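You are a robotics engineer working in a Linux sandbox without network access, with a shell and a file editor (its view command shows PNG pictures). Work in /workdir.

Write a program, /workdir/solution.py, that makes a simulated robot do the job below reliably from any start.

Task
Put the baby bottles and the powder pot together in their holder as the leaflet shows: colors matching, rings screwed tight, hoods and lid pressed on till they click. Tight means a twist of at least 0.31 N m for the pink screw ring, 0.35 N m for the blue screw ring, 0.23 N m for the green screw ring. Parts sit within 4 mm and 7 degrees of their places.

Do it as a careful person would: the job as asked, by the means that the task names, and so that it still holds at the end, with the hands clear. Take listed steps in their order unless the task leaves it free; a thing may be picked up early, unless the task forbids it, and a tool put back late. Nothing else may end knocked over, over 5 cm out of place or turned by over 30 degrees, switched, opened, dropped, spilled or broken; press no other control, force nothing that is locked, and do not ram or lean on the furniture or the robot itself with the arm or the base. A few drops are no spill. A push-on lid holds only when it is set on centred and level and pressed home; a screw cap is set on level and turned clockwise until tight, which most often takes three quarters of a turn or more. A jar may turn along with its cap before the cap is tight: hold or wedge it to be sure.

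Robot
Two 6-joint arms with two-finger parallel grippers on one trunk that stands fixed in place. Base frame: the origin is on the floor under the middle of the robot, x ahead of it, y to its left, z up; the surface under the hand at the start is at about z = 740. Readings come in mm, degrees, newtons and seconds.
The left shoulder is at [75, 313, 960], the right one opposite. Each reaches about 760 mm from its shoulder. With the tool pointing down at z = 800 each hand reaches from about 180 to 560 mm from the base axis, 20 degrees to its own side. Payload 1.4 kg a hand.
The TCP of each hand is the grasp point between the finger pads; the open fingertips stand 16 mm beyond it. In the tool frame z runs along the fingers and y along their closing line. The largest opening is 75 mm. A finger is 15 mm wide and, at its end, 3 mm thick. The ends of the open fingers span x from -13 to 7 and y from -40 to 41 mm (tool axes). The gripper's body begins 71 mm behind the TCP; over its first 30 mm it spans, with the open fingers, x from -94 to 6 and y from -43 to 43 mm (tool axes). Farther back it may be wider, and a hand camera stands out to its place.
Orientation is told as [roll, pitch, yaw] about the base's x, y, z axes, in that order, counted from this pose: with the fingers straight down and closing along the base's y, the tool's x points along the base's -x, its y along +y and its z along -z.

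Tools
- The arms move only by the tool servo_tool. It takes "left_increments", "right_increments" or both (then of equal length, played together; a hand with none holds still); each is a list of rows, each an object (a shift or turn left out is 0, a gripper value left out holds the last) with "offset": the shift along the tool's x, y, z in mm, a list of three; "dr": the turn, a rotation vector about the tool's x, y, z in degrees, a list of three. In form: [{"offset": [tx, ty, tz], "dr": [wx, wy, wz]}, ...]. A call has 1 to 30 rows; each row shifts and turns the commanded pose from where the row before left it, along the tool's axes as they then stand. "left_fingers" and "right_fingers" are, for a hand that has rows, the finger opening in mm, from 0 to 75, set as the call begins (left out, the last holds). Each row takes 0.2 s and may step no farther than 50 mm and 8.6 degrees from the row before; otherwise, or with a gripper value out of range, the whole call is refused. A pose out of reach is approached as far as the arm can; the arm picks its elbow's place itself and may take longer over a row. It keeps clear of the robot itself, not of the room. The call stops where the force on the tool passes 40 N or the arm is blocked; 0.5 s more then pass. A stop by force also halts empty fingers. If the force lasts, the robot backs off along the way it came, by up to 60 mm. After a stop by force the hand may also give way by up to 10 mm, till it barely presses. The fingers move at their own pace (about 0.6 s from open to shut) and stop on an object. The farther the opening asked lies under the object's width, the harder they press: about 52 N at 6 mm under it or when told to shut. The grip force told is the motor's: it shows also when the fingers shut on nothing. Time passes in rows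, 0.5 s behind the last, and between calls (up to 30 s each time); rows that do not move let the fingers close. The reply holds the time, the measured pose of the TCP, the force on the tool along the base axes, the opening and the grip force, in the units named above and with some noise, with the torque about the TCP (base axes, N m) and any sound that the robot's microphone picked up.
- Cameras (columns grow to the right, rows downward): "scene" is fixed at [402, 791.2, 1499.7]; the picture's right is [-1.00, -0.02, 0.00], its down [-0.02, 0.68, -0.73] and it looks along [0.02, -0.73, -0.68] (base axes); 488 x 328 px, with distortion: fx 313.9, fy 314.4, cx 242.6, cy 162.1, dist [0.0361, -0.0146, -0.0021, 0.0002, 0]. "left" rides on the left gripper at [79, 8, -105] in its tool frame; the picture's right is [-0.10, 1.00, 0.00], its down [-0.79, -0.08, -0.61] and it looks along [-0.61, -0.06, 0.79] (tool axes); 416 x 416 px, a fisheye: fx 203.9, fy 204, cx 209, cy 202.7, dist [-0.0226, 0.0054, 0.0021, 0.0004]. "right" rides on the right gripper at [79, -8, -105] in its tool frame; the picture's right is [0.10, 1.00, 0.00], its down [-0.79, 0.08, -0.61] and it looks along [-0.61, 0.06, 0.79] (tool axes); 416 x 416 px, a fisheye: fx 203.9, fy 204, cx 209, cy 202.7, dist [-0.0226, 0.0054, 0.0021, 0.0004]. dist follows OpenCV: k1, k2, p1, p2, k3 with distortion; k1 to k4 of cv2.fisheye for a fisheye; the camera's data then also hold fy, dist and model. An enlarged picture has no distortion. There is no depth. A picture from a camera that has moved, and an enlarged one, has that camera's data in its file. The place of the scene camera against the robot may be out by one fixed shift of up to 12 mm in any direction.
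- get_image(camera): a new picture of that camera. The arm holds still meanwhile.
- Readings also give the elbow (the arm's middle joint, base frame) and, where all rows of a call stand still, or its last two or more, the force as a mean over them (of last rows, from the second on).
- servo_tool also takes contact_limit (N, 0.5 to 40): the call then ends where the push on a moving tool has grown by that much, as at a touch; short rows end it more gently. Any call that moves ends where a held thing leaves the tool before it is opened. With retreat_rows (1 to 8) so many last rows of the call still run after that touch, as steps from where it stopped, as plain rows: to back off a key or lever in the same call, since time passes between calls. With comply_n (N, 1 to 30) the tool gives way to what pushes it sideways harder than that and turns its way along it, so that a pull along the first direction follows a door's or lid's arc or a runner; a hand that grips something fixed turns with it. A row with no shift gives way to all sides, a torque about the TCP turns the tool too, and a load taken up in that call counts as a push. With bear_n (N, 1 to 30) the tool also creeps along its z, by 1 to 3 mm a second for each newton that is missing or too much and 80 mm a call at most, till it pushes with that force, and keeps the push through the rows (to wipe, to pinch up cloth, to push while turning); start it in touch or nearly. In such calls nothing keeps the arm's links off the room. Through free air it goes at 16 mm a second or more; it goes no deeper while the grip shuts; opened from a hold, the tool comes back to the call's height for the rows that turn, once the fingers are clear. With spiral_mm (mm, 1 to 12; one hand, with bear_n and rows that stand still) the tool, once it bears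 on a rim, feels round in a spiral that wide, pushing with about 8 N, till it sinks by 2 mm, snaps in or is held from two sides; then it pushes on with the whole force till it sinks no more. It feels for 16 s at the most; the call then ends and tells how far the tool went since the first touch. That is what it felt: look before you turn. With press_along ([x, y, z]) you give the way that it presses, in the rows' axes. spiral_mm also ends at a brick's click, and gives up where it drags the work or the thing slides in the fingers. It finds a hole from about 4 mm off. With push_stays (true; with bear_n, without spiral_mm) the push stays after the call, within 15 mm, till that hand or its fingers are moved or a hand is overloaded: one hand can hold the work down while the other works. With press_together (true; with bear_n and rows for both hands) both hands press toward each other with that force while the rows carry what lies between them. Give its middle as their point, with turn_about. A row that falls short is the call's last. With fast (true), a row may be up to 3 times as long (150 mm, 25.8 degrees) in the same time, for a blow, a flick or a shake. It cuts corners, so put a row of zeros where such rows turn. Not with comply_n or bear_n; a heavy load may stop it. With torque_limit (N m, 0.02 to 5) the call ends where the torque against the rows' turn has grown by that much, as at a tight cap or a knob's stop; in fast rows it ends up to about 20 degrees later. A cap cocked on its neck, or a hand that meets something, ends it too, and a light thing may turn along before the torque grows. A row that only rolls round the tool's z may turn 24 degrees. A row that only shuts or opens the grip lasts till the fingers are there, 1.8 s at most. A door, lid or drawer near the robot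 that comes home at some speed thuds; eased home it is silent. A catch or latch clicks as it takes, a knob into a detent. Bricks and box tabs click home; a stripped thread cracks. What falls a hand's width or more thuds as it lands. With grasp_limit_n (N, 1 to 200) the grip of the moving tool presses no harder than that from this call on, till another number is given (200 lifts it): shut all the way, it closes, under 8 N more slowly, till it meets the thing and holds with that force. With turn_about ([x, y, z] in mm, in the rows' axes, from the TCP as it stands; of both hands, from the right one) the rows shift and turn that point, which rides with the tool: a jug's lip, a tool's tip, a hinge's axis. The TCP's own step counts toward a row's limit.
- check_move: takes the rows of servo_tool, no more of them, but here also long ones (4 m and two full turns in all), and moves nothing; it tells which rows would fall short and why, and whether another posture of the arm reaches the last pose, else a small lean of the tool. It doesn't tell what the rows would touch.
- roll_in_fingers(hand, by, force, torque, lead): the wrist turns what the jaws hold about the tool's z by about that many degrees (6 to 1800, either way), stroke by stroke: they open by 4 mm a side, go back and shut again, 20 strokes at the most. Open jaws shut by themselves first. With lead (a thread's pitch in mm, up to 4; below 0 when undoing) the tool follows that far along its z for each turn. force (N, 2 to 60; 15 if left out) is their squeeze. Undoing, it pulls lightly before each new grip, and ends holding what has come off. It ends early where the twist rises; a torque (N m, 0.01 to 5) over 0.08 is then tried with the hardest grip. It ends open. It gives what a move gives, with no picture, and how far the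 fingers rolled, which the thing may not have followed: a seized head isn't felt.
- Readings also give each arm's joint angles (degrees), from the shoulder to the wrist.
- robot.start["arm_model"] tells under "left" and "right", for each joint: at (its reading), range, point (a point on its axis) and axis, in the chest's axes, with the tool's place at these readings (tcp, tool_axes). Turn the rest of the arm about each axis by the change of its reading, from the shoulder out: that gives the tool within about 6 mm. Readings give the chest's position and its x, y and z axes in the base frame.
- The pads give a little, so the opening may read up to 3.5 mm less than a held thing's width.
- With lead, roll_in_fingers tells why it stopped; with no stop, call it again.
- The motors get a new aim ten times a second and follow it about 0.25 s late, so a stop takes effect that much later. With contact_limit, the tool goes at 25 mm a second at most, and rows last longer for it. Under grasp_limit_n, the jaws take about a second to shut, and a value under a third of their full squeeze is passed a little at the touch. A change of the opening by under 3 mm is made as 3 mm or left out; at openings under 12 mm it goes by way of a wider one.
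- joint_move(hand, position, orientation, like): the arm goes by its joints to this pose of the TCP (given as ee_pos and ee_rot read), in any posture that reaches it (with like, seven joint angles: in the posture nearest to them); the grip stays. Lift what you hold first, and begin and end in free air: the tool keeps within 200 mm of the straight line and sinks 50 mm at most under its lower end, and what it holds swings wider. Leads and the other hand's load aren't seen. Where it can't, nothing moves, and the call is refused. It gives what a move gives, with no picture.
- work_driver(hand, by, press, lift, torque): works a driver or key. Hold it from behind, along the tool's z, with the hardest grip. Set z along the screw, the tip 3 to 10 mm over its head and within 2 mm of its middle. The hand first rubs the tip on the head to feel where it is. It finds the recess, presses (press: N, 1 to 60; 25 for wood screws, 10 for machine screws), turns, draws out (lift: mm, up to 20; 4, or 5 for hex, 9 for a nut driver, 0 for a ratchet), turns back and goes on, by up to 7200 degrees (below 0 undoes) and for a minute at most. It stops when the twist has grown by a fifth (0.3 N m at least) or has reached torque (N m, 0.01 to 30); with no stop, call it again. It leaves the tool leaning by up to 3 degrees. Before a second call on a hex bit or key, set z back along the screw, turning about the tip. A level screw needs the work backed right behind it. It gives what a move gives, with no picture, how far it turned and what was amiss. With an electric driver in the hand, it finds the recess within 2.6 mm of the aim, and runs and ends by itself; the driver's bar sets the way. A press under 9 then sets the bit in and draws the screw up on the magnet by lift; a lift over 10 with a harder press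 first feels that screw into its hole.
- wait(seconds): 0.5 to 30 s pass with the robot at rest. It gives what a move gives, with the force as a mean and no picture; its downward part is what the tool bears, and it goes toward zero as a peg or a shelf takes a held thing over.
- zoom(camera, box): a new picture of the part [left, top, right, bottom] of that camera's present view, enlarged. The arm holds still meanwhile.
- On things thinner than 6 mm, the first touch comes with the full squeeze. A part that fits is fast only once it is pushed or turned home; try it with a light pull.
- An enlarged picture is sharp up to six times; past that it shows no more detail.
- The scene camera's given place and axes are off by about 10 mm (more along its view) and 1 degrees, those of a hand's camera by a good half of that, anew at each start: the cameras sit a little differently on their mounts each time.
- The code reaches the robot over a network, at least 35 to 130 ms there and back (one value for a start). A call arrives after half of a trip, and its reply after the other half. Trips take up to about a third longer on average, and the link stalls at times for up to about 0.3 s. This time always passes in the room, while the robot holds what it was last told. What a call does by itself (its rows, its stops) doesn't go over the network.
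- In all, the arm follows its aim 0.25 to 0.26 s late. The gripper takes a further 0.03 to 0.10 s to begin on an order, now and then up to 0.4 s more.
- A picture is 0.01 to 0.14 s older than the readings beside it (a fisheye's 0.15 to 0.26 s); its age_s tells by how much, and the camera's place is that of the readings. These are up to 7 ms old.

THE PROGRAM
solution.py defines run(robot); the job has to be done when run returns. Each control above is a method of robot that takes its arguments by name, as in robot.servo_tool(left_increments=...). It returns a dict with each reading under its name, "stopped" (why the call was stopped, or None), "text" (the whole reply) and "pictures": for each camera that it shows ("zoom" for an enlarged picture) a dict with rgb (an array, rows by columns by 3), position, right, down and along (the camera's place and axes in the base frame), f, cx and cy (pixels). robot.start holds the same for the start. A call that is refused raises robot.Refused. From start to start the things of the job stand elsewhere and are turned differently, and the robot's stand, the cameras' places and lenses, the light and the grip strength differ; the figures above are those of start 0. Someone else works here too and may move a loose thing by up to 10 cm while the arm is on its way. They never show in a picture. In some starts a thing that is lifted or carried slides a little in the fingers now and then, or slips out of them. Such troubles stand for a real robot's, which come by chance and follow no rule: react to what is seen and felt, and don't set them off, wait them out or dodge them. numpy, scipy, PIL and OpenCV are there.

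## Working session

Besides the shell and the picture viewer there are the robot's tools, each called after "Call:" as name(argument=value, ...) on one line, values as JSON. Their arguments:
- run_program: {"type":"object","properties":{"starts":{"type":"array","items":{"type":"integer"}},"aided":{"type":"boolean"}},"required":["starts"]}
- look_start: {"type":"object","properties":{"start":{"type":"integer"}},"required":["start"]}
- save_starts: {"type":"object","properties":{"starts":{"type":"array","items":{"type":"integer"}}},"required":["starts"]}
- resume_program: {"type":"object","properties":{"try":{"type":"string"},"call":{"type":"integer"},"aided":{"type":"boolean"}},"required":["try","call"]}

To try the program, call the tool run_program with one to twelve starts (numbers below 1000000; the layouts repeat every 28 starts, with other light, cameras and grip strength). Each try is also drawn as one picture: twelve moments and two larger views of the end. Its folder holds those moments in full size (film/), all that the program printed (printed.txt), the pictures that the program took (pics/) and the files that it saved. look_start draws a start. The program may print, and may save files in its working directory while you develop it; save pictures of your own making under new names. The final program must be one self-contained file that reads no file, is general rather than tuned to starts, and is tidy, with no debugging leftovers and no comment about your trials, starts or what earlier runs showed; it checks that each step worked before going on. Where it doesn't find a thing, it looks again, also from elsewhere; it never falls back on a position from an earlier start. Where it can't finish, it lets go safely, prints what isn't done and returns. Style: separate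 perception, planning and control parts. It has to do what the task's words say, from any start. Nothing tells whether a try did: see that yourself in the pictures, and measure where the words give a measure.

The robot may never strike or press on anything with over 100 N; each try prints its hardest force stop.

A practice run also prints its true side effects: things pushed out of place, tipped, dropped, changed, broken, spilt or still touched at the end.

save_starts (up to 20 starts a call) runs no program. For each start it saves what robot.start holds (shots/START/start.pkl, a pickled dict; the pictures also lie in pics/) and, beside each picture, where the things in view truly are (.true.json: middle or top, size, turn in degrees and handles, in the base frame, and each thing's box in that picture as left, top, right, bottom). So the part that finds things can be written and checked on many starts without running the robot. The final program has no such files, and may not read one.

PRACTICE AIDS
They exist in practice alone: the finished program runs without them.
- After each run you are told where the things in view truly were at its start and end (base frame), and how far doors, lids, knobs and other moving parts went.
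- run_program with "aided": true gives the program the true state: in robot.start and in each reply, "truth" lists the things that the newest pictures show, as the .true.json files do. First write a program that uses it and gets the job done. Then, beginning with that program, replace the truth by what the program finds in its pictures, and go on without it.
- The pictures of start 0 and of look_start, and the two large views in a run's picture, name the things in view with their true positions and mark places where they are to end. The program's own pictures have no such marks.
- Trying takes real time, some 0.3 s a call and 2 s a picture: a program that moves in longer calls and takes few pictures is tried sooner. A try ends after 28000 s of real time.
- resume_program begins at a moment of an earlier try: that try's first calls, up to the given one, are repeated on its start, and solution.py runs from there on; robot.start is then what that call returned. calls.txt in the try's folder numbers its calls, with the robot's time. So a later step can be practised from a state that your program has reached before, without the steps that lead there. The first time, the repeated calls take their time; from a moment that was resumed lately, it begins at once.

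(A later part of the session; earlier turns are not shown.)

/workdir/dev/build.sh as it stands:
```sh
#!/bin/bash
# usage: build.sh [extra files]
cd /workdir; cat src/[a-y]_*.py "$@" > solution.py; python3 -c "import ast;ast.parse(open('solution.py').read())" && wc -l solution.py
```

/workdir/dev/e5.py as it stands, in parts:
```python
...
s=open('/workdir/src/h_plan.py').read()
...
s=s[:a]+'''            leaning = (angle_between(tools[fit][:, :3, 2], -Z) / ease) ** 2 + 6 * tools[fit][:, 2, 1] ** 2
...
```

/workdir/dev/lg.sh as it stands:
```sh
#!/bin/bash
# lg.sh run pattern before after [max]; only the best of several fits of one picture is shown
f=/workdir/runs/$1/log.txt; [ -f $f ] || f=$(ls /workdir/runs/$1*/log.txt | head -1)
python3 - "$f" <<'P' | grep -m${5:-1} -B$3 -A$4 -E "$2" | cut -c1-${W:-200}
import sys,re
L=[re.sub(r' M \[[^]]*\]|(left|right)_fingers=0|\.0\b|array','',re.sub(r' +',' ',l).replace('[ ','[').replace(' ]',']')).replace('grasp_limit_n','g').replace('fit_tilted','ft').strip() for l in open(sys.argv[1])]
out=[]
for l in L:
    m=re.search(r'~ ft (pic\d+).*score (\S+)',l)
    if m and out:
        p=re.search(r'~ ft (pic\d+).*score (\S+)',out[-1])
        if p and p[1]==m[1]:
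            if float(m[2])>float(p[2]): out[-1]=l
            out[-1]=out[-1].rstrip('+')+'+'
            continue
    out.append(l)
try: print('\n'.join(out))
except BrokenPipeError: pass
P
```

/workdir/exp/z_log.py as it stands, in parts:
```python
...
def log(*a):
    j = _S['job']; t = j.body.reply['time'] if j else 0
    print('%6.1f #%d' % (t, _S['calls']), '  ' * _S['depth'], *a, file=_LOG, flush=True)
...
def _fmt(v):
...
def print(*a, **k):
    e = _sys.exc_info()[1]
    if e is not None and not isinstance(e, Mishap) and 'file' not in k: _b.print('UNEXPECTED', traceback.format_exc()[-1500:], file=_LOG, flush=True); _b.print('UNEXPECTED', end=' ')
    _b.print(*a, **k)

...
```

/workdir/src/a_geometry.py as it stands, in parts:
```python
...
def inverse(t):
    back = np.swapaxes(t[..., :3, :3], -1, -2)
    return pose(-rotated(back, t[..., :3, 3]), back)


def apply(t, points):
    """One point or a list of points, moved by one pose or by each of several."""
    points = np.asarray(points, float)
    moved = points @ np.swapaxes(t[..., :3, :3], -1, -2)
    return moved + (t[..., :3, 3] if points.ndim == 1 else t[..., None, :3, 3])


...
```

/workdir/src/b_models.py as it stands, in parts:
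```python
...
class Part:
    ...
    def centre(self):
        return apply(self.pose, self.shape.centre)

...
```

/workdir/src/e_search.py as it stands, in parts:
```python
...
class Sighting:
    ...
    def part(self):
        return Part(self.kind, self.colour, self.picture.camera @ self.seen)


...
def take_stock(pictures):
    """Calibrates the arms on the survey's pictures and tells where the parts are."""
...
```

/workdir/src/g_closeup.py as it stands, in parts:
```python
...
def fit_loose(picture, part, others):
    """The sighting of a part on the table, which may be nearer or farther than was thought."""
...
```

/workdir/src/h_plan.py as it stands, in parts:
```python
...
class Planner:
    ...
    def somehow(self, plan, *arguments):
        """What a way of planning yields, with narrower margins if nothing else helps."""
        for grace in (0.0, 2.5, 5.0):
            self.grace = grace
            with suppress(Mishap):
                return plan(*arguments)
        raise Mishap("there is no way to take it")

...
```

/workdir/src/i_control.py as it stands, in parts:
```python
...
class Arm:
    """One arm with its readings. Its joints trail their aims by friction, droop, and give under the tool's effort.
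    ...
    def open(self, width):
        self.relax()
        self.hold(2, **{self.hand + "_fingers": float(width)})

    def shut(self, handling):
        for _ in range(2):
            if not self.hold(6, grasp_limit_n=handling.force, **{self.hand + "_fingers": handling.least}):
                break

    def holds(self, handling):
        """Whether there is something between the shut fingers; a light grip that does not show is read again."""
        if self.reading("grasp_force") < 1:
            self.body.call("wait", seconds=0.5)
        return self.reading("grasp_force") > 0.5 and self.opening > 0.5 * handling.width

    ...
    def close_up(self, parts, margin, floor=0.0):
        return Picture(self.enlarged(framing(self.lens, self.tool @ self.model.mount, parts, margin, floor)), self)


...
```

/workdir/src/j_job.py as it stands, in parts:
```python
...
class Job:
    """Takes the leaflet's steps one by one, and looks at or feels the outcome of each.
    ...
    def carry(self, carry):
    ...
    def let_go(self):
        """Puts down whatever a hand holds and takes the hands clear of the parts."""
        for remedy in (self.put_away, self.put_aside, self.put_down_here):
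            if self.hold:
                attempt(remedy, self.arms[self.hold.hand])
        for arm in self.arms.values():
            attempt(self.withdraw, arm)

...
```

Call:
run_program(starts=[123,114,93,94,97,98,101,102], aided=true)

```text
start 123: the program ran to its end; ended at 1351 s after 790 calls; force stops 0; side effects: none; picture: runs/061_start123/film.png
truly, at the start (base frame, mm): bottle holder middle [566.0, 30.0, 757.0], turned -91.0 degrees; pink baby bottle middle [720.0, 413.0, 796.0], turned 9.0 degrees; vent tube middle [671.0, -362.0, 752.0], turned -117.0 degrees; rubber teat middle [424.0, -233.0, 758.0], turned -31.0 degrees; blue baby bottle middle [441.0, 161.0, 796.0], turned -152.0 degrees; vent tube middle [411.0, -403.0, 752.0], turned 109.0 degrees; rubber teat middle [414.0, -171.0, 758.0], turned 66.0 degrees; green baby bottle middle [672.0, 246.0, 796.0], turned 60.0 degrees; vent tube middle [471.0, -59.0, 752.0], turned 17.0 degrees; rubber teat middle [494.0, -405.0, 758.0], turned 123.0 degrees; milk powder pot middle [731.0, 114.0, 770.0], turned -175.0 degrees; pink screw ring middle [391.0, 64.0, 751.0], turned 150.0 degrees; pink bottle hood middle [443.0, 386.0, 762.0], turned 2.0 degrees; blue screw ring middle [781.0, -265.0, 751.0], turned 176.0 degrees; blue bottle hood middle [542.0, 300.0, 762.0], turned -42.0 degrees; green screw ring middle [517.0, -206.0, 751.0], turned 48.0 degrees
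truly, at the end (base frame, mm): bottle holder middle [385.0, -42.0, 757.0], turned -90.0 degrees; pink baby bottle middle [387.0, 77.0, 804.0], turned 5.0 degrees; rubber teat middle [386.0, -2.0, 883.0], turned -27.0 degrees; blue baby bottle middle [386.0, -2.0, 804.0], turned -149.0 degrees; vent tube middle [386.0, -2.0, 825.0], turned 164.0 degrees; rubber teat middle [386.0, 78.0, 883.0], turned 63.0 degrees; green baby bottle middle [385.0, -83.0, 804.0], turned 95.0 degrees; milk powder pot middle [386.0, -163.0, 778.0], turned -179.0 degrees; pink screw ring middle [387.0, 77.0, 860.0], turned -99.0 degrees; pink bottle hood middle [387.0, 77.0, 885.0], turned 2.0 degrees; blue screw ring middle [805.0, -260.0, 751.0], turned 165.0 degrees; blue bottle hood middle [542.0, 300.0, 762.0], turned -42.0 degrees; green screw ring middle [385.0, -83.0, 860.0], turned -167.0 degrees; green bottle hood middle [385.0, -83.0, 885.0], turned -98.0 degrees; pot lid middle [386.0, -163.0, 807.0], turned -23.0 degrees; thumb nut middle [459.0, 650.0, 748.0], turned 180.0 degrees
truly, parts that move: cocoa spray button slides from 0 (shut) to 4 (open) mm: -0 at the start, -0 to -0 on the way, -0 at the end; cocoa spray collar turns from 0 (shut) to 35 (open) degrees: 0 at the start, 0 to 0 on the way, 0 at the end
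blue ring: the fingers did not get hold of it
blue ring: there is no way to take it
blue ring: there is no way to take it
blue ring: there is no way to take it
blue ring: there is no way to take it
Not done: blue hood, blue ring
time 1351 calls 790 cpu 189

start 114: the program ran to its end; ended at 1581 s after 921 calls; force stops 0; side effects: none; picture: runs/061_start114/film.png
truly, at the start (base frame, mm): bottle holder middle [460.0, 12.0, 757.0], turned -89.0 degrees; pink baby bottle middle [360.0, 172.0, 796.0], turned 95.0 degrees; vent tube middle [591.0, -400.0, 752.0], turned 7.0 degrees; rubber teat middle [557.0, -181.0, 758.0], turned -104.0 degrees; blue baby bottle middle [352.0, -50.0, 796.0], turned 70.0 degrees; vent tube middle [459.0, -330.0, 752.0], turned -79.0 degrees; rubber teat middle [334.0, -320.0, 758.0], turned -177.0 degrees; green baby bottle middle [553.0, 429.0, 796.0], turned -143.0 degrees; vent tube middle [385.0, -177.0, 752.0], turned 57.0 degrees; rubber teat middle [294.0, -132.0, 758.0], turned -20.0 degrees; milk powder pot middle [477.0, 237.0, 770.0], turned -9.0 degrees; pink screw ring middle [581.0, -41.0, 751.0], turned -2.0 degrees; pink bottle hood middle [331.0, 439.0, 762.0], turned -29.0 degrees; blue screw ring middle [328.0, -237.0, 751.0], turned -63.0 degrees; blue bottle hood middle [322.0, 247.0, 762.0], turned 16.0 degrees; green screw ring middle [453.0, -429.0, 751.0], turned -172.0 degrees
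truly, at the end (base frame, mm): bottle holder middle [382.0, -26.0, 757.0], turned -50.0 degrees; rubber teat middle [355.0, 5.0, 883.0], turned -79.0 degrees; blue baby bottle middle [356.0, 4.0, 804.0], turned 78.0 degrees; green baby bottle middle [409.0, -56.0, 804.0], turned -127.0 degrees; milk powder pot middle [458.0, -119.0, 778.0], turned -38.0 degrees; pink bottle hood middle [305.0, 66.0, 885.0], turned -31.0 degrees; blue screw ring middle [356.0, 4.0, 860.0], turned 54.0 degrees; blue bottle hood middle [356.0, 4.0, 885.0], turned -9.0 degrees; green screw ring middle [409.0, -56.0, 860.0], turned -33.0 degrees; green bottle hood middle [409.0, -56.0, 885.0], turned 56.0 degrees; pot lid middle [458.0, -119.0, 807.0], turned 171.0 degrees; cocoa spray button middle [519.0, 550.0, 952.0], slid to -0.0 (shut 0.0, open 4.0); cocoa spray collar middle [519.0, 550.0, 937.0], turned to 0.0 degrees (shut 0.0, open 35.0); cocoa spray middle [519.0, 550.0, 835.0], turned -90.0 degrees; cross bar middle [429.0, 630.0, 750.0], turned -90.0 degrees; skin pad middle [519.0, 670.0, 793.0], turned -90.0 degrees
truly, parts that move: cocoa spray button slides from 0 (shut) to 4 (open) mm: -0 at the start, -0 to -0 on the way, -0 at the end; cocoa spray collar turns from 0 (shut) to 35 (open) degrees: 0 at the start, 0 to 0 on the way, 0 at the end
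teal vent: the fingers did not get hold of it
All parts are in their places, tight and clicked.
time 1581 calls 921 cpu 181

start 93: the program ran to its end; ended at 1463 s after 857 calls; force stops 0; side effects: none; picture: runs/061_start93/film.png
truly, at the start (base frame, mm): bottle holder middle [414.0, 205.0, 757.0], turned 0.0 degrees; pink baby bottle middle [359.0, 442.0, 796.0], turned -100.0 degrees; vent tube middle [502.0, -107.0, 800.0], turned -142.0 degrees; rubber teat middle [317.0, -171.0, 758.0], turned -104.0 degrees; blue baby bottle middle [551.0, 302.0, 796.0], turned 93.0 degrees; vent tube middle [229.0, 47.0, 752.0], turned -21.0 degrees; rubber teat middle [356.0, -1.0, 758.0], turned -106.0 degrees; green baby bottle middle [541.0, 598.0, 796.0], turned 64.0 degrees; vent tube middle [566.0, -245.0, 752.0], turned 154.0 degrees; rubber teat middle [417.0, 2.0, 758.0], turned -155.0 degrees; milk powder pot middle [550.0, 513.0, 770.0], turned 98.0 degrees; pink screw ring middle [340.0, 332.0, 751.0], turned 33.0 degrees; pink bottle hood middle [325.0, 554.0, 762.0], turned 9.0 degrees; blue screw ring middle [382.0, 92.0, 751.0], turned 96.0 degrees; blue bottle hood middle [376.0, 688.0, 762.0], turned 70.0 degrees; green screw ring middle [645.0, -104.0, 751.0], turned 106.0 degrees
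truly, at the end (base frame, mm): bottle holder middle [290.0, 1.0, 757.0], turned -100.0 degrees; pink baby bottle middle [312.0, 119.0, 804.0], turned -24.0 degrees; blue baby bottle middle [297.0, 39.0, 804.0], turned 65.0 degrees; rubber teat middle [297.0, 39.0, 883.0], turned -142.0 degrees; green baby bottle middle [285.0, -39.0, 804.0], turned 26.0 degrees; milk powder pot middle [271.0, -118.0, 778.0], turned 78.0 degrees; pink screw ring middle [312.0, 119.0, 860.0], turned -142.0 degrees; pink bottle hood middle [312.0, 119.0, 885.0], turned 10.0 degrees; blue screw ring middle [297.0, 39.0, 860.0], turned 177.0 degrees; blue bottle hood middle [297.0, 39.0, 885.0], turned 45.0 degrees; green screw ring middle [285.0, -39.0, 860.0], turned -170.0 degrees; green bottle hood middle [285.0, -39.0, 885.0], turned 148.0 degrees; pot lid middle [271.0, -118.0, 807.0], turned -92.0 degrees; cocoa spray button middle [469.0, 800.0, 952.0], slid to -0.0 (shut 0.0, open 4.0); cocoa spray collar middle [469.0, 800.0, 937.0], turned to 0.0 degrees (shut 0.0, open 35.0); cocoa spray middle [469.0, 800.0, 835.0], turned -90.0 degrees
truly, parts that move: cocoa spray button slides from 0 (shut) to 4 (open) mm: -0 at the start, -0 to -0 on the way, -0 at the end; cocoa spray collar turns from 0 (shut) to 35 (open) degrees: 0 at the start, 0 to 0 on the way, 0 at the end
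All parts are in their places, tight and clicked.
time 1463 calls 857 cpu 143

start 94: the program ran to its end; ended at 1517 s after 907 calls; force stops 0; side effects: none; picture: runs/061_start94/film.png
truly, at the start (base frame, mm): bottle holder middle [507.0, -97.0, 757.0], turned -89.0 degrees; pink baby bottle middle [395.0, 175.0, 796.0], turned -44.0 degrees; vent tube middle [312.0, -239.0, 748.0], turned 78.0 degrees; rubber teat middle [366.0, -68.0, 758.0], turned 119.0 degrees; blue baby bottle middle [578.0, 235.0, 796.0], turned 84.0 degrees; vent tube middle [654.0, -82.0, 752.0], turned 23.0 degrees; rubber teat middle [405.0, -424.0, 758.0], turned 74.0 degrees; green baby bottle middle [397.0, 15.0, 796.0], turned 152.0 degrees; vent tube middle [590.0, -497.0, 752.0], turned 159.0 degrees; rubber teat middle [328.0, -382.0, 758.0], turned -141.0 degrees; milk powder pot middle [602.0, 22.0, 770.0], turned 43.0 degrees; pink screw ring middle [658.0, -240.0, 751.0], turned -146.0 degrees; pink bottle hood middle [411.0, 374.0, 762.0], turned 73.0 degrees; blue screw ring middle [437.0, -339.0, 751.0], turned -31.0 degrees; blue bottle hood middle [518.0, 350.0, 762.0], turned -2.0 degrees; green screw ring middle [673.0, -383.0, 751.0], turned -78.0 degrees
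truly, at the end (base frame, mm): bottle holder middle [360.0, -23.0, 757.0], turned -91.0 degrees; pink baby bottle middle [360.0, 98.0, 804.0], turned 24.0 degrees; blue baby bottle middle [360.0, 18.0, 804.0], turned -174.0 degrees; green baby bottle middle [360.0, -63.0, 804.0], turned 175.0 degrees; rubber teat middle [360.0, 19.0, 883.0], turned -69.0 degrees; milk powder pot middle [359.0, -144.0, 778.0], turned 43.0 degrees; pink screw ring middle [360.0, 98.0, 860.0], turned 40.0 degrees; pink bottle hood middle [360.0, 98.0, 885.0], turned 74.0 degrees; blue screw ring middle [360.0, 18.0, 860.0], turned 175.0 degrees; blue bottle hood middle [360.0, 18.0, 885.0], turned -1.0 degrees; green screw ring middle [360.0, -63.0, 860.0], turned 57.0 degrees; green bottle hood middle [360.0, -63.0, 885.0], turned 162.0 degrees; pot lid middle [359.0, -144.0, 807.0], turned -179.0 degrees; thumb nut middle [409.0, 550.0, 748.0], turned 180.0 degrees; cocoa spray button middle [569.0, 500.0, 952.0], slid to -0.0 (shut 0.0, open 4.0); thumb nut middle [409.0, 620.0, 748.0], turned 180.0 degrees
truly, parts that move: cocoa spray button slides from 0 (shut) to 4 (open) mm: -0 at the start, -0 to -0 on the way, -0 at the end; cocoa spray collar turns from 0 (shut) to 35 (open) degrees: 0 at the start, 0 to 0 on the way, 0 at the end
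All parts are in their places, tight and clicked.
time 1517 calls 907 cpu 149

start 97: the program ran to its end; ended at 1378 s after 817 calls; force stops 0; side effects: none; picture: runs/061_start97/film.png
truly, at the start (base frame, mm): bottle holder middle [534.0, -180.0, 757.0], turned -90.0 degrees; pink baby bottle middle [381.0, 128.0, 796.0], turned -180.0 degrees; vent tube middle [670.0, -243.0, 752.0], turned -71.0 degrees; rubber teat middle [424.0, -155.0, 758.0], turned -140.0 degrees; blue baby bottle middle [519.0, 70.0, 796.0], turned 67.0 degrees; vent tube middle [606.0, -610.0, 752.0], turned -83.0 degrees; rubber teat middle [441.0, -283.0, 758.0], turned 160.0 degrees; green baby bottle middle [398.0, 54.0, 796.0], turned -77.0 degrees; vent tube middle [361.0, -573.0, 752.0], turned -111.0 degrees; rubber teat middle [385.0, -366.0, 758.0], turned -116.0 degrees; milk powder pot middle [660.0, -66.0, 770.0], turned -71.0 degrees; pink screw ring middle [698.0, -453.0, 751.0], turned -154.0 degrees; pink bottle hood middle [652.0, 84.0, 762.0], turned -136.0 degrees; blue screw ring middle [502.0, -404.0, 751.0], turned 40.0 degrees; blue bottle hood middle [584.0, 226.0, 762.0], turned -163.0 degrees; green screw ring middle [386.0, -439.0, 751.0], turned -167.0 degrees
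truly, at the end (base frame, mm): bottle holder middle [353.0, -87.0, 757.0], turned -90.0 degrees; pink baby bottle middle [354.0, 33.0, 804.0], turned -109.0 degrees; rubber teat middle [353.0, 32.0, 883.0], turned -129.0 degrees; blue baby bottle middle [353.0, -48.0, 804.0], turned 113.0 degrees; green baby bottle middle [354.0, -127.0, 804.0], turned -54.0 degrees; milk powder pot middle [352.0, -208.0, 778.0], turned -66.0 degrees; pink screw ring middle [354.0, 33.0, 860.0], turned 61.0 degrees; pink bottle hood middle [354.0, 33.0, 885.0], turned -137.0 degrees; blue screw ring middle [353.0, -48.0, 860.0], turned 176.0 degrees; blue bottle hood middle [353.0, -48.0, 885.0], turned -163.0 degrees; green screw ring middle [354.0, -127.0, 860.0], turned -25.0 degrees; green bottle hood middle [354.0, -127.0, 885.0], turned 97.0 degrees; pot lid middle [352.0, -208.0, 807.0], turned 97.0 degrees; thumb nut middle [409.0, 450.0, 748.0], turned 180.0 degrees; thumb nut middle [409.0, 520.0, 748.0], turned 180.0 degrees; cocoa spray button middle [569.0, 400.0, 952.0], slid to -0.0 (shut 0.0, open 4.0)
truly, parts that move: cocoa spray button slides from 0 (shut) to 4 (open) mm: -0 at the start, -0 to -0 on the way, -0 at the end; cocoa spray collar turns from 0 (shut) to 35 (open) degrees: 0 at the start, 0 to 0 on the way, 0 at the end
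All parts are in their places, tight and clicked.
time 1378 calls 817 cpu 118

start 98: the program ran to its end; ended at 1615 s after 944 calls; force stops 0; side effects: none; picture: runs/061_start98/film.png
truly, at the start (base frame, mm): bottle holder middle [501.0, -95.0, 757.0], turned -94.0 degrees; pink baby bottle middle [623.0, 16.0, 796.0], turned -61.0 degrees; vent tube middle [421.0, -398.0, 752.0], turned -12.0 degrees; rubber teat middle [461.0, -359.0, 758.0], turned -33.0 degrees; blue baby bottle middle [311.0, -25.0, 796.0], turned 35.0 degrees; vent tube middle [687.0, -269.0, 752.0], turned -25.0 degrees; rubber teat middle [311.0, -256.0, 758.0], turned 47.0 degrees; green baby bottle middle [366.0, 128.0, 796.0], turned 91.0 degrees; vent tube middle [305.0, -572.0, 752.0], turned -147.0 degrees; rubber teat middle [389.0, -518.0, 758.0], turned -117.0 degrees; milk powder pot middle [451.0, 363.0, 770.0], turned -31.0 degrees; pink screw ring middle [307.0, -178.0, 751.0], turned -163.0 degrees; pink bottle hood middle [400.0, -16.0, 762.0], turned -180.0 degrees; blue screw ring middle [340.0, -345.0, 751.0], turned 165.0 degrees; blue bottle hood middle [350.0, 267.0, 762.0], turned 57.0 degrees; green screw ring middle [627.0, -394.0, 751.0], turned -17.0 degrees
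truly, at the end (base frame, mm): bottle holder middle [306.0, 21.0, 757.0], turned -90.0 degrees; pink baby bottle middle [306.0, 142.0, 804.0], turned 150.0 degrees; blue baby bottle middle [305.0, 61.0, 804.0], turned 118.0 degrees; rubber teat middle [306.0, 143.0, 883.0], turned 48.0 degrees; green baby bottle middle [305.0, -19.0, 804.0], turned 115.0 degrees; milk powder pot middle [305.0, -99.0, 778.0], turned -26.0 degrees; pink screw ring middle [306.0, 142.0, 860.0], turned 26.0 degrees; pink bottle hood middle [306.0, 142.0, 885.0], turned 175.0 degrees; blue screw ring middle [305.0, 61.0, 860.0], turned 25.0 degrees; blue bottle hood middle [305.0, 61.0, 885.0], turned 57.0 degrees; green screw ring middle [305.0, -19.0, 860.0], turned 116.0 degrees; green bottle hood middle [305.0, -19.0, 885.0], turned 95.0 degrees; pot lid middle [305.0, -99.0, 807.0], turned -151.0 degrees; cocoa spray button middle [519.0, 450.0, 952.0], slid to -0.0 (shut 0.0, open 4.0); cocoa spray collar middle [519.0, 450.0, 937.0], turned to 0.0 degrees (shut 0.0, open 35.0); cocoa spray middle [519.0, 450.0, 835.0], turned -90.0 degrees
truly, parts that move: cocoa spray button slides from 0 (shut) to 4 (open) mm: -0 at the start, -0 to -0 on the way, -0 at the end; cocoa spray collar turns from 0 (shut) to 35 (open) degrees: 0 at the start, 0 to 0 on the way, 0 at the end
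pink bottle: the left arm was stopped
All parts are in their places, tight and clicked.
time 1615 calls 944 cpu 176

start 101: the program ran to its end; ended at 1722 s after 991 calls; force stops 0; side effects: none; picture: runs/061_start101/film.png
truly, at the start (base frame, mm): bottle holder middle [534.0, -80.0, 757.0], turned -90.0 degrees; pink baby bottle middle [346.0, 17.0, 796.0], turned 154.0 degrees; vent tube middle [650.0, -519.0, 752.0], turned -66.0 degrees; rubber teat middle [639.0, -192.0, 758.0], turned -108.0 degrees; blue baby bottle middle [530.0, 203.0, 796.0], turned 132.0 degrees; vent tube middle [635.0, -120.0, 752.0], turned 114.0 degrees; rubber teat middle [399.0, -162.0, 758.0], turned 62.0 degrees; green baby bottle middle [383.0, -79.0, 796.0], turned -120.0 degrees; vent tube middle [392.0, -392.0, 752.0], turned -78.0 degrees; rubber teat middle [367.0, -473.0, 758.0], turned -33.0 degrees; milk powder pot middle [706.0, 262.0, 770.0], turned 19.0 degrees; pink screw ring middle [654.0, -318.0, 751.0], turned 109.0 degrees; pink bottle hood middle [455.0, 414.0, 762.0], turned 64.0 degrees; blue screw ring middle [434.0, -477.0, 751.0], turned -178.0 degrees; blue bottle hood middle [635.0, 73.0, 762.0], turned 164.0 degrees; green screw ring middle [472.0, -304.0, 751.0], turned -70.0 degrees
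truly, at the end (base frame, mm): bottle holder middle [418.0, -65.0, 757.0], turned -61.0 degrees; pink baby bottle middle [360.0, 41.0, 804.0], turned -63.0 degrees; rubber teat middle [397.0, -31.0, 883.0], turned -114.0 degrees; blue baby bottle middle [397.0, -30.0, 804.0], turned 125.0 degrees; green baby bottle middle [438.0, -100.0, 804.0], turned -100.0 degrees; milk powder pot middle [478.0, -169.0, 778.0], turned 7.0 degrees; pink screw ring middle [360.0, 41.0, 860.0], turned 7.0 degrees; pink bottle hood middle [360.0, 41.0, 885.0], turned 71.0 degrees; blue screw ring middle [397.0, -30.0, 860.0], turned -52.0 degrees; blue bottle hood middle [397.0, -30.0, 885.0], turned 147.0 degrees; green screw ring middle [438.0, -100.0, 860.0], turned 59.0 degrees; green bottle hood middle [438.0, -100.0, 885.0], turned -53.0 degrees; pot lid middle [478.0, -169.0, 807.0], turned -174.0 degrees; cocoa spray button middle [569.0, 500.0, 952.0], slid to -0.0 (shut 0.0, open 4.0); cocoa spray collar middle [569.0, 500.0, 937.0], turned to 0.0 degrees (shut 0.0, open 35.0); cross bar middle [479.0, 580.0, 750.0], turned -90.0 degrees
truly, parts that move: cocoa spray collar turns from 0 (shut) to 35 (open) degrees: 0 at the start, 0 to 0 on the way, 0 at the end; cocoa spray button slides from 0 (shut) to 4 (open) mm: -0 at the start, -0 to -0 on the way, -0 at the end
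cream pot: it slipped out of the fingers
All parts are in their places, tight and clicked.
time 1722 calls 991 cpu 164

start 102: the program ran to its end; ended at 1719 s after 997 calls; force stops 0; side effects: none; picture: runs/061_start102/film.png
truly, at the start (base frame, mm): bottle holder middle [428.0, -119.0, 757.0], turned 8.0 degrees; pink baby bottle middle [399.0, 111.0, 796.0], turned 158.0 degrees; vent tube middle [353.0, -485.0, 752.0], turned -4.0 degrees; rubber teat middle [433.0, -307.0, 758.0], turned -104.0 degrees; blue baby bottle middle [491.0, 44.0, 796.0], turned -148.0 degrees; vent tube middle [562.0, -486.0, 752.0], turned 11.0 degrees; rubber teat middle [555.0, -297.0, 758.0], turned 130.0 degrees; green baby bottle middle [324.0, -4.0, 796.0], turned 74.0 degrees; vent tube middle [445.0, -249.0, 752.0], turned -172.0 degrees; rubber teat middle [274.0, -512.0, 758.0], turned -54.0 degrees; milk powder pot middle [598.0, 13.0, 770.0], turned 17.0 degrees; pink screw ring middle [382.0, -379.0, 751.0], turned -154.0 degrees; pink bottle hood middle [410.0, 313.0, 762.0], turned -139.0 degrees; blue screw ring middle [291.0, -405.0, 751.0], turned -1.0 degrees; blue bottle hood middle [560.0, 237.0, 762.0], turned -72.0 degrees; green screw ring middle [293.0, -253.0, 751.0], turned -151.0 degrees
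truly, at the end (base frame, mm): bottle holder middle [393.0, -95.0, 757.0], turned -10.0 degrees; pink baby bottle middle [276.0, -76.0, 804.0], turned 173.0 degrees; rubber teat middle [355.0, -91.0, 883.0], turned -112.0 degrees; blue baby bottle middle [354.0, -90.0, 804.0], turned -158.0 degrees; green baby bottle middle [431.0, -103.0, 804.0], turned -174.0 degrees; milk powder pot middle [510.0, -116.0, 778.0], turned 67.0 degrees; pink screw ring middle [276.0, -76.0, 860.0], turned -31.0 degrees; pink bottle hood middle [276.0, -76.0, 885.0], turned -139.0 degrees; blue screw ring middle [354.0, -90.0, 860.0], turned 105.0 degrees; blue bottle hood middle [354.0, -90.0, 885.0], turned -92.0 degrees; green screw ring middle [431.0, -103.0, 860.0], turned 70.0 degrees; green bottle hood middle [431.0, -103.0, 885.0], turned 7.0 degrees; pot lid middle [510.0, -116.0, 807.0], turned -144.0 degrees; cocoa spray button middle [469.0, 400.0, 952.0], slid to -0.0 (shut 0.0, open 4.0); thumb nut middle [309.0, 450.0, 748.0], turned 180.0 degrees; thumb nut middle [309.0, 520.0, 748.0], turned 180.0 degrees
truly, parts that move: cocoa spray button slides from 0 (shut) to 4 (open) mm: -0 at the start, -0 to -0 on the way, -0 at the end
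cream pot: it is not where it was seen before
cream pot: it does not sit right
All parts are in their places, tight and clicked.
time 1719 calls 997 cpu 161
```

```bash
cd /workdir; cp -r src src_061; W=200 dev/lg.sh 061_start123 "take R Carry\(right blue ring" 0 16 1 2>/dev/null; cd dev; python3 - <<'E'
from lib import *
import re
t=open('/workdir/runs/061_start123/log.txt').read()
print(re.findall(r'judge pic(\d+) Sight \S+ blue ring',t))
E
grep -n "^def forward" -B12 -A40 ../src/a_geometry.py | sed -n 1,100p
```

```text
1127.9 #666 take R Carry(right blue ring@[781.1 -263.2 755.]/0 SPARE lean 55 -> rest [520. -368. 755.] lean 55 cost 5.5)
1135.4 #669 ~ review pic179 moved ['blue ring [12. -6. 7.]']
1135.4 #670 ~ judge pic180 Sight 0.90 blue ring@[791.4 -269.2 763.6]/0 d[-2. 0.2 1.2] [blue screw ring [781, -265, 751] yaw 176 tilt 0 z[740, 761]]
1135.4 #670 take -> False
1135.4 #670 === step, cpu 157
1135.4 #670 take R Carry(right blue ring@[791.4 -269.2 763.6]/0 SPARE lean 58 -> rest [520. -368. 755.] lean 58 cost 6.9)
1140.7 #674 ~ judge pic182 Sight 0.92 blue ring@[793.8 -271.3 765.]/0 d[2.4 -2.1 1.4] [blue screw ring [781, -265, 751] yaw 176 tilt 0 z[740, 761]]
1149.2 #679 DESC [-0.8 0.5 2.3] q3 25 droop [-0. 0.4 -0.8 0.7 -0. 0.1] calls 5 grace 0
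1153.6 #680 . r 6 g=25  T[780.4 -273.3 774.5] yaw 9 lean 56 F [-0.08, 0.14, 0.71] w 0 gf 43.9
1156.7 #682 MISHAP the fingers did not get hold of it
1156.7 #682 let_go
1158.4 #683 === step, cpu 160
1158.4 #683 take R Carry(right blue ring@[793.8 -271.3 765.]/0 SPARE lean 60 -> rest [520. -368. 755.] lean 60 cost 6.8)
1170.8 #686 ~ review pic183 moved ['blue ring [21. 8. -3.]']
1170.8 #687 ~ judge pic184 Sight 0.92 blue ring@[813.3 -263.2 763.5]/0 d[-1.9 0.3 1.1] [blue screw ring [805, -260, 751] yaw 165 tilt 0 z[740, 761]]
1170.8 #687 take -> False
1170.8 #687 === step, cpu 171
['180', '182', '184']
153-    r5 = r4 @ about(0, s * (q[..., 4] - 90))
154-    tool = r5 @ about(2, s * q[..., 5]) @ DOWN
155-    shoulder = arm_base(hand) + 20.0 * r1[..., 0]
156-    elbow = shoulder + UPPER_ARM * r2[..., 2]
157-    knuckle = elbow + r3 @ FOREARM
158-    wrist = knuckle - WRIST_LINK * r4[..., 2]
159-    origins = np.stack([arm_base(hand) + 0 * wrist, shoulder, elbow, knuckle, wrist, wrist], -2)
160-    pitch = r1[..., 1]
161-    axes = np.stack([-s * r1[..., 2], pitch, pitch, pitch, s * r4[..., 0], s * r5[..., 2]], -2)
162-    return pose(wrist + tool @ WRIST_TO_TCP, tool), origins, axes
163-
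164-
165:def forward(hand, q):
166-    return arm_chain(hand, q)[0]
167-
168-
169-def inverse_kinematics(hand, t):
170-    """Joint angles for one or many tool poses; NaN where the arm is too short."""
171-    s, r = SIDE[hand], t[..., :3, :3]
172-    wrist = t[..., :3, 3] - r @ WRIST_TO_TCP - arm_base(hand)
173-    azimuth = heading(wrist)
174-    local = about(2, -azimuth) @ r
175-    pitch = np.degrees(np.arctan2(local[..., 0, 2], local[..., 2, 2])) % 360
176-    swing = np.degrees(np.arcsin(np.clip(local[..., 1, 2], -1, 1)))
177-    roll = heading((about(0, -swing) @ about(1, 180 - pitch) @ local @ DOWN)[..., 0])
178-    out = length(wrist[..., :2]) - 20.0 - WRIST_LINK * np.sin(np.radians(pitch))
179-    up = wrist[..., 2] - WRIST_LINK * np.cos(np.radians(pitch))
180-    fore = length(FOREARM)
181-    cosine = (out ** 2 + up ** 2 - UPPER_ARM ** 2 - fore ** 2) / (2 * UPPER_ARM * fore)
182-    bend = np.arccos(np.where(np.abs(cosine) <= 1, cosine, np.nan))
183-    q2 = np.degrees(np.arctan2(out, up) - np.arctan2(fore * np.sin(bend), UPPER_ARM + fore * cosine))
184-    q3 = np.degrees(bend + np.arctan2(FOREARM[2], FOREARM[0]))
185-    return np.stack([-s * azimuth, q2, q3, pitch - q2 - q3, 90 + s * swing, s * roll], -1)
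186-
187-
188-def joint_room(q):
189-    """Degrees left to the nearest joint limit; negative where the pose is out of reach."""
190-    return np.nan_to_num(np.minimum(q - JOINT_MIN, JOINT_MAX - q).min(-1), nan=-99.0)
191-
192-
193-def jacobian(hand, q, point=None):
194-    """Shift of a point on the tool and turn of the tool, per degree of each joint."""
195-    tool, origins, axes = arm_chain(hand, q)
196-    point = tool[:3, 3] if point is None else point
197-    return np.vstack([np.radians(1.0) * np.cross(axes, point - origins).T, axes.T])
198-
199-
200-def joint_torques(hand, q, point, force, torque=0.0):
201-    """What the joints bear, in N m, when the tool exerts a force at a point in its own axes, and a torque."""
202-    tool, origins, axes = arm_chain(hand, q)
203-    return np.sum((np.cross(apply(tool, point)[..., None, :] - origins, 1e-3 * force) + torque) * axes, -1)
204-
205-
```

```bash
cd /workdir; cat > exp/z_far.py <<'E'

def run(robot):
    job = Job(robot); _S['job'] = job; job.take_stock(); pl = job.planner
    ring = max((p for p in job.parts if p.kind == 'ring'), key=lambda p: p.centre[0])
    grip = Arm.grip
    def looked(self, handling):
        for tag in ('open', 'shut'):
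            if tag == 'shut': self.shut(handling)
            pic = self.close_up([ring], 25); s = fit_loose(pic, ring, [])
            log('FAR', tag, _fmt(pic), _fmt(s), 'foot in tool', apply(inverse(self.tool), s.part.foot).round(1), 'planned', apply(inverse(self.tool), ring.foot).round(1), 'w', self.opening, 'q', self.q)
        if self.holds(handling): return True
        self.open(handling.opening); return False
    Arm.grip = looked
    for _ in range(5):
        try:
            job.carry(pl.somehow(pl.next_carry, ring, 0))
        except Mishap as m: print(m); job.let_go()
        if ring.centre[0] < 700: break
E
dev/build.sh exp/z_log.py exp/zz.py exp/z_far.py
```

```text
3051 solution.py
```

Call:
run_program(starts=[123,95,67], aided=true)

```text
start 123: the program ran to its end; ended at 145 s after 80 calls; force stops 0; side effects: none; picture: runs/062_start123/film.png
truly, at the start (base frame, mm): bottle holder middle [566.0, 30.0, 757.0], turned -91.0 degrees; pink baby bottle middle [720.0, 413.0, 796.0], turned 9.0 degrees; vent tube middle [671.0, -362.0, 752.0], turned -117.0 degrees; rubber teat middle [424.0, -233.0, 758.0], turned -31.0 degrees; blue baby bottle middle [441.0, 161.0, 796.0], turned -152.0 degrees; vent tube middle [411.0, -403.0, 752.0], turned 109.0 degrees; rubber teat middle [414.0, -171.0, 758.0], turned 66.0 degrees; green baby bottle middle [672.0, 246.0, 796.0], turned 60.0 degrees; vent tube middle [471.0, -59.0, 752.0], turned 17.0 degrees; rubber teat middle [494.0, -405.0, 758.0], turned 123.0 degrees; milk powder pot middle [731.0, 114.0, 770.0], turned -175.0 degrees; pink screw ring middle [391.0, 64.0, 751.0], turned 150.0 degrees; pink bottle hood middle [443.0, 386.0, 762.0], turned 2.0 degrees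; blue screw ring middle [781.0, -265.0, 751.0], turned 176.0 degrees; blue bottle hood middle [542.0, 300.0, 762.0], turned -42.0 degrees; green screw ring middle [517.0, -206.0, 751.0], turned 48.0 degrees
truly, at the end (base frame, mm): bottle holder middle [566.0, 30.0, 757.0], turned -91.0 degrees; pink baby bottle middle [720.0, 413.0, 796.0], turned 9.0 degrees; vent tube middle [671.0, -362.0, 752.0], turned -117.0 degrees; rubber teat middle [424.0, -233.0, 758.0], turned -31.0 degrees; blue baby bottle middle [441.0, 161.0, 796.0], turned -152.0 degrees; vent tube middle [411.0, -403.0, 752.0], turned 109.0 degrees; rubber teat middle [414.0, -171.0, 758.0], turned 66.0 degrees; green baby bottle middle [672.0, 246.0, 796.0], turned 60.0 degrees; vent tube middle [471.0, -59.0, 752.0], turned 17.0 degrees; rubber teat middle [494.0, -405.0, 758.0], turned 123.0 degrees; milk powder pot middle [731.0, 114.0, 770.0], turned -175.0 degrees; pink screw ring middle [391.0, 64.0, 751.0], turned 150.0 degrees; pink bottle hood middle [443.0, 386.0, 762.0], turned 2.0 degrees; blue screw ring middle [418.0, 267.0, 751.0], turned -178.0 degrees; blue bottle hood middle [542.0, 300.0, 762.0], turned -42.0 degrees; green screw ring middle [517.0, -206.0, 751.0], turned 48.0 degrees
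the fingers did not get hold of it

start 95: the program ran to its end; ended at 110 s after 62 calls; force stops 0; side effects: none; picture: runs/062_start95/film.png
truly, at the start (base frame, mm): bottle holder middle [566.0, 30.0, 757.0], turned -91.0 degrees; pink baby bottle middle [720.0, 413.0, 796.0], turned 9.0 degrees; vent tube middle [671.0, -362.0, 752.0], turned -117.0 degrees; rubber teat middle [424.0, -233.0, 758.0], turned -31.0 degrees; blue baby bottle middle [441.0, 161.0, 796.0], turned -152.0 degrees; vent tube middle [411.0, -403.0, 752.0], turned 109.0 degrees; rubber teat middle [414.0, -171.0, 758.0], turned 66.0 degrees; green baby bottle middle [672.0, 246.0, 796.0], turned 60.0 degrees; vent tube middle [471.0, -59.0, 752.0], turned 17.0 degrees; rubber teat middle [494.0, -405.0, 758.0], turned 123.0 degrees; milk powder pot middle [731.0, 114.0, 770.0], turned -175.0 degrees; pink screw ring middle [391.0, 64.0, 751.0], turned 150.0 degrees; pink bottle hood middle [443.0, 386.0, 762.0], turned 2.0 degrees; blue screw ring middle [781.0, -265.0, 751.0], turned 176.0 degrees; blue bottle hood middle [542.0, 300.0, 762.0], turned -42.0 degrees; green screw ring middle [517.0, -206.0, 751.0], turned 48.0 degrees
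truly, at the end (base frame, mm): bottle holder middle [566.0, 30.0, 757.0], turned -91.0 degrees; pink baby bottle middle [720.0, 413.0, 796.0], turned 9.0 degrees; vent tube middle [671.0, -362.0, 752.0], turned -117.0 degrees; rubber teat middle [424.0, -233.0, 758.0], turned -31.0 degrees; blue baby bottle middle [441.0, 161.0, 796.0], turned -152.0 degrees; vent tube middle [411.0, -403.0, 752.0], turned 109.0 degrees; rubber teat middle [414.0, -171.0, 758.0], turned 66.0 degrees; green baby bottle middle [672.0, 246.0, 796.0], turned 60.0 degrees; vent tube middle [471.0, -59.0, 752.0], turned 17.0 degrees; rubber teat middle [494.0, -405.0, 758.0], turned 123.0 degrees; milk powder pot middle [731.0, 114.0, 770.0], turned -175.0 degrees; pink screw ring middle [391.0, 64.0, 751.0], turned 150.0 degrees; pink bottle hood middle [443.0, 386.0, 762.0], turned 2.0 degrees; blue screw ring middle [415.0, 267.0, 751.0], turned -170.0 degrees; blue bottle hood middle [542.0, 300.0, 762.0], turned -42.0 degrees; green screw ring middle [517.0, -206.0, 751.0], turned 48.0 degrees

start 67: the program ran to its end; ended at 111 s after 62 calls; force stops 0; side effects: none; picture: runs/062_start67/film.png
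truly, at the start (base frame, mm): bottle holder middle [566.0, 30.0, 757.0], turned -91.0 degrees; pink baby bottle middle [720.0, 413.0, 796.0], turned 9.0 degrees; vent tube middle [671.0, -362.0, 752.0], turned -117.0 degrees; rubber teat middle [424.0, -233.0, 758.0], turned -31.0 degrees; blue baby bottle middle [441.0, 161.0, 796.0], turned -152.0 degrees; vent tube middle [411.0, -403.0, 752.0], turned 109.0 degrees; rubber teat middle [414.0, -171.0, 758.0], turned 66.0 degrees; green baby bottle middle [672.0, 246.0, 796.0], turned 60.0 degrees; vent tube middle [471.0, -59.0, 752.0], turned 17.0 degrees; rubber teat middle [494.0, -405.0, 758.0], turned 123.0 degrees; milk powder pot middle [731.0, 114.0, 770.0], turned -175.0 degrees; pink screw ring middle [391.0, 64.0, 751.0], turned 150.0 degrees; pink bottle hood middle [443.0, 386.0, 762.0], turned 2.0 degrees; blue screw ring middle [781.0, -265.0, 751.0], turned 176.0 degrees; blue bottle hood middle [542.0, 300.0, 762.0], turned -42.0 degrees; green screw ring middle [517.0, -206.0, 751.0], turned 48.0 degrees
truly, at the end (base frame, mm): bottle holder middle [566.0, 30.0, 757.0], turned -91.0 degrees; pink baby bottle middle [720.0, 413.0, 796.0], turned 9.0 degrees; vent tube middle [671.0, -362.0, 752.0], turned -117.0 degrees; rubber teat middle [424.0, -233.0, 758.0], turned -31.0 degrees; blue baby bottle middle [441.0, 161.0, 796.0], turned -152.0 degrees; vent tube middle [411.0, -403.0, 752.0], turned 109.0 degrees; rubber teat middle [414.0, -171.0, 758.0], turned 66.0 degrees; green baby bottle middle [672.0, 246.0, 796.0], turned 60.0 degrees; vent tube middle [471.0, -59.0, 752.0], turned 17.0 degrees; rubber teat middle [494.0, -405.0, 758.0], turned 123.0 degrees; milk powder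 pot middle [731.0, 114.0, 770.0], turned -175.0 degrees; pink screw ring middle [391.0, 64.0, 751.0], turned 150.0 degrees; pink bottle hood middle [443.0, 386.0, 762.0], turned 2.0 degrees; blue screw ring middle [415.0, 268.0, 751.0], turned -170.0 degrees; blue bottle hood middle [542.0, 300.0, 762.0], turned -42.0 degrees; green screw ring middle [517.0, -206.0, 751.0], turned 48.0 degrees
```

```bash
cd /workdir; ls; ls runs | tail -30; wc -l src/*.py; cat exp/z_far.py
```

```text
bak
dev
exp
log.txt
looks.pkl
pics
runs
shots
solution.py
src
src_051
src_061
src_old
start0
view
055_start39
055_start40
056_start43
056_start44
056_start67
056_start68
057_start44
057_start68
058_start44
058_start68
059_start78
060_start82
060_start84
060_start85
060_start86
060_start90
060_start92
060_start95
060_start99
061_start101
061_start102
061_start114
061_start123
061_start93
061_start94
061_start97
061_start98
062_start123
062_start67
062_start95
   216 src/a_geometry.py
   261 src/b_models.py
   299 src/c_vision.py
   105 src/d_calibration.py
   210 src/e_search.py
   119 src/f_room.py
   153 src/g_closeup.py
   522 src/h_plan.py
   270 src/i_control.py
   666 src/j_job.py
  2821 total

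def run(robot):
    job = Job(robot); _S['job'] = job; job.take_stock(); pl = job.planner
    ring = max((p for p in job.parts if p.kind == 'ring'), key=lambda p: p.centre[0])
    grip = Arm.grip
    def looked(self, handling):
        for tag in ('open', 'shut'):
            if tag == 'shut': self.shut(handling)
            pic = self.close_up([ring], 25); s = fit_loose(pic, ring, [])
            log('FAR', tag, _fmt(pic), _fmt(s), 'foot in tool', apply(inverse(self.tool), s.part.foot).round(1), 'planned', apply(inverse(self.tool), ring.foot).round(1), 'w', self.opening, 'q', self.q)
        if self.holds(handling): return True
        self.open(handling.opening); return False
    Arm.grip = looked
    for _ in range(5):
        try:
            job.carry(pl.somehow(pl.next_carry, ring, 0))
        except Mishap as m: print(m); job.let_go()
        if ring.centre[0] < 700: break
```

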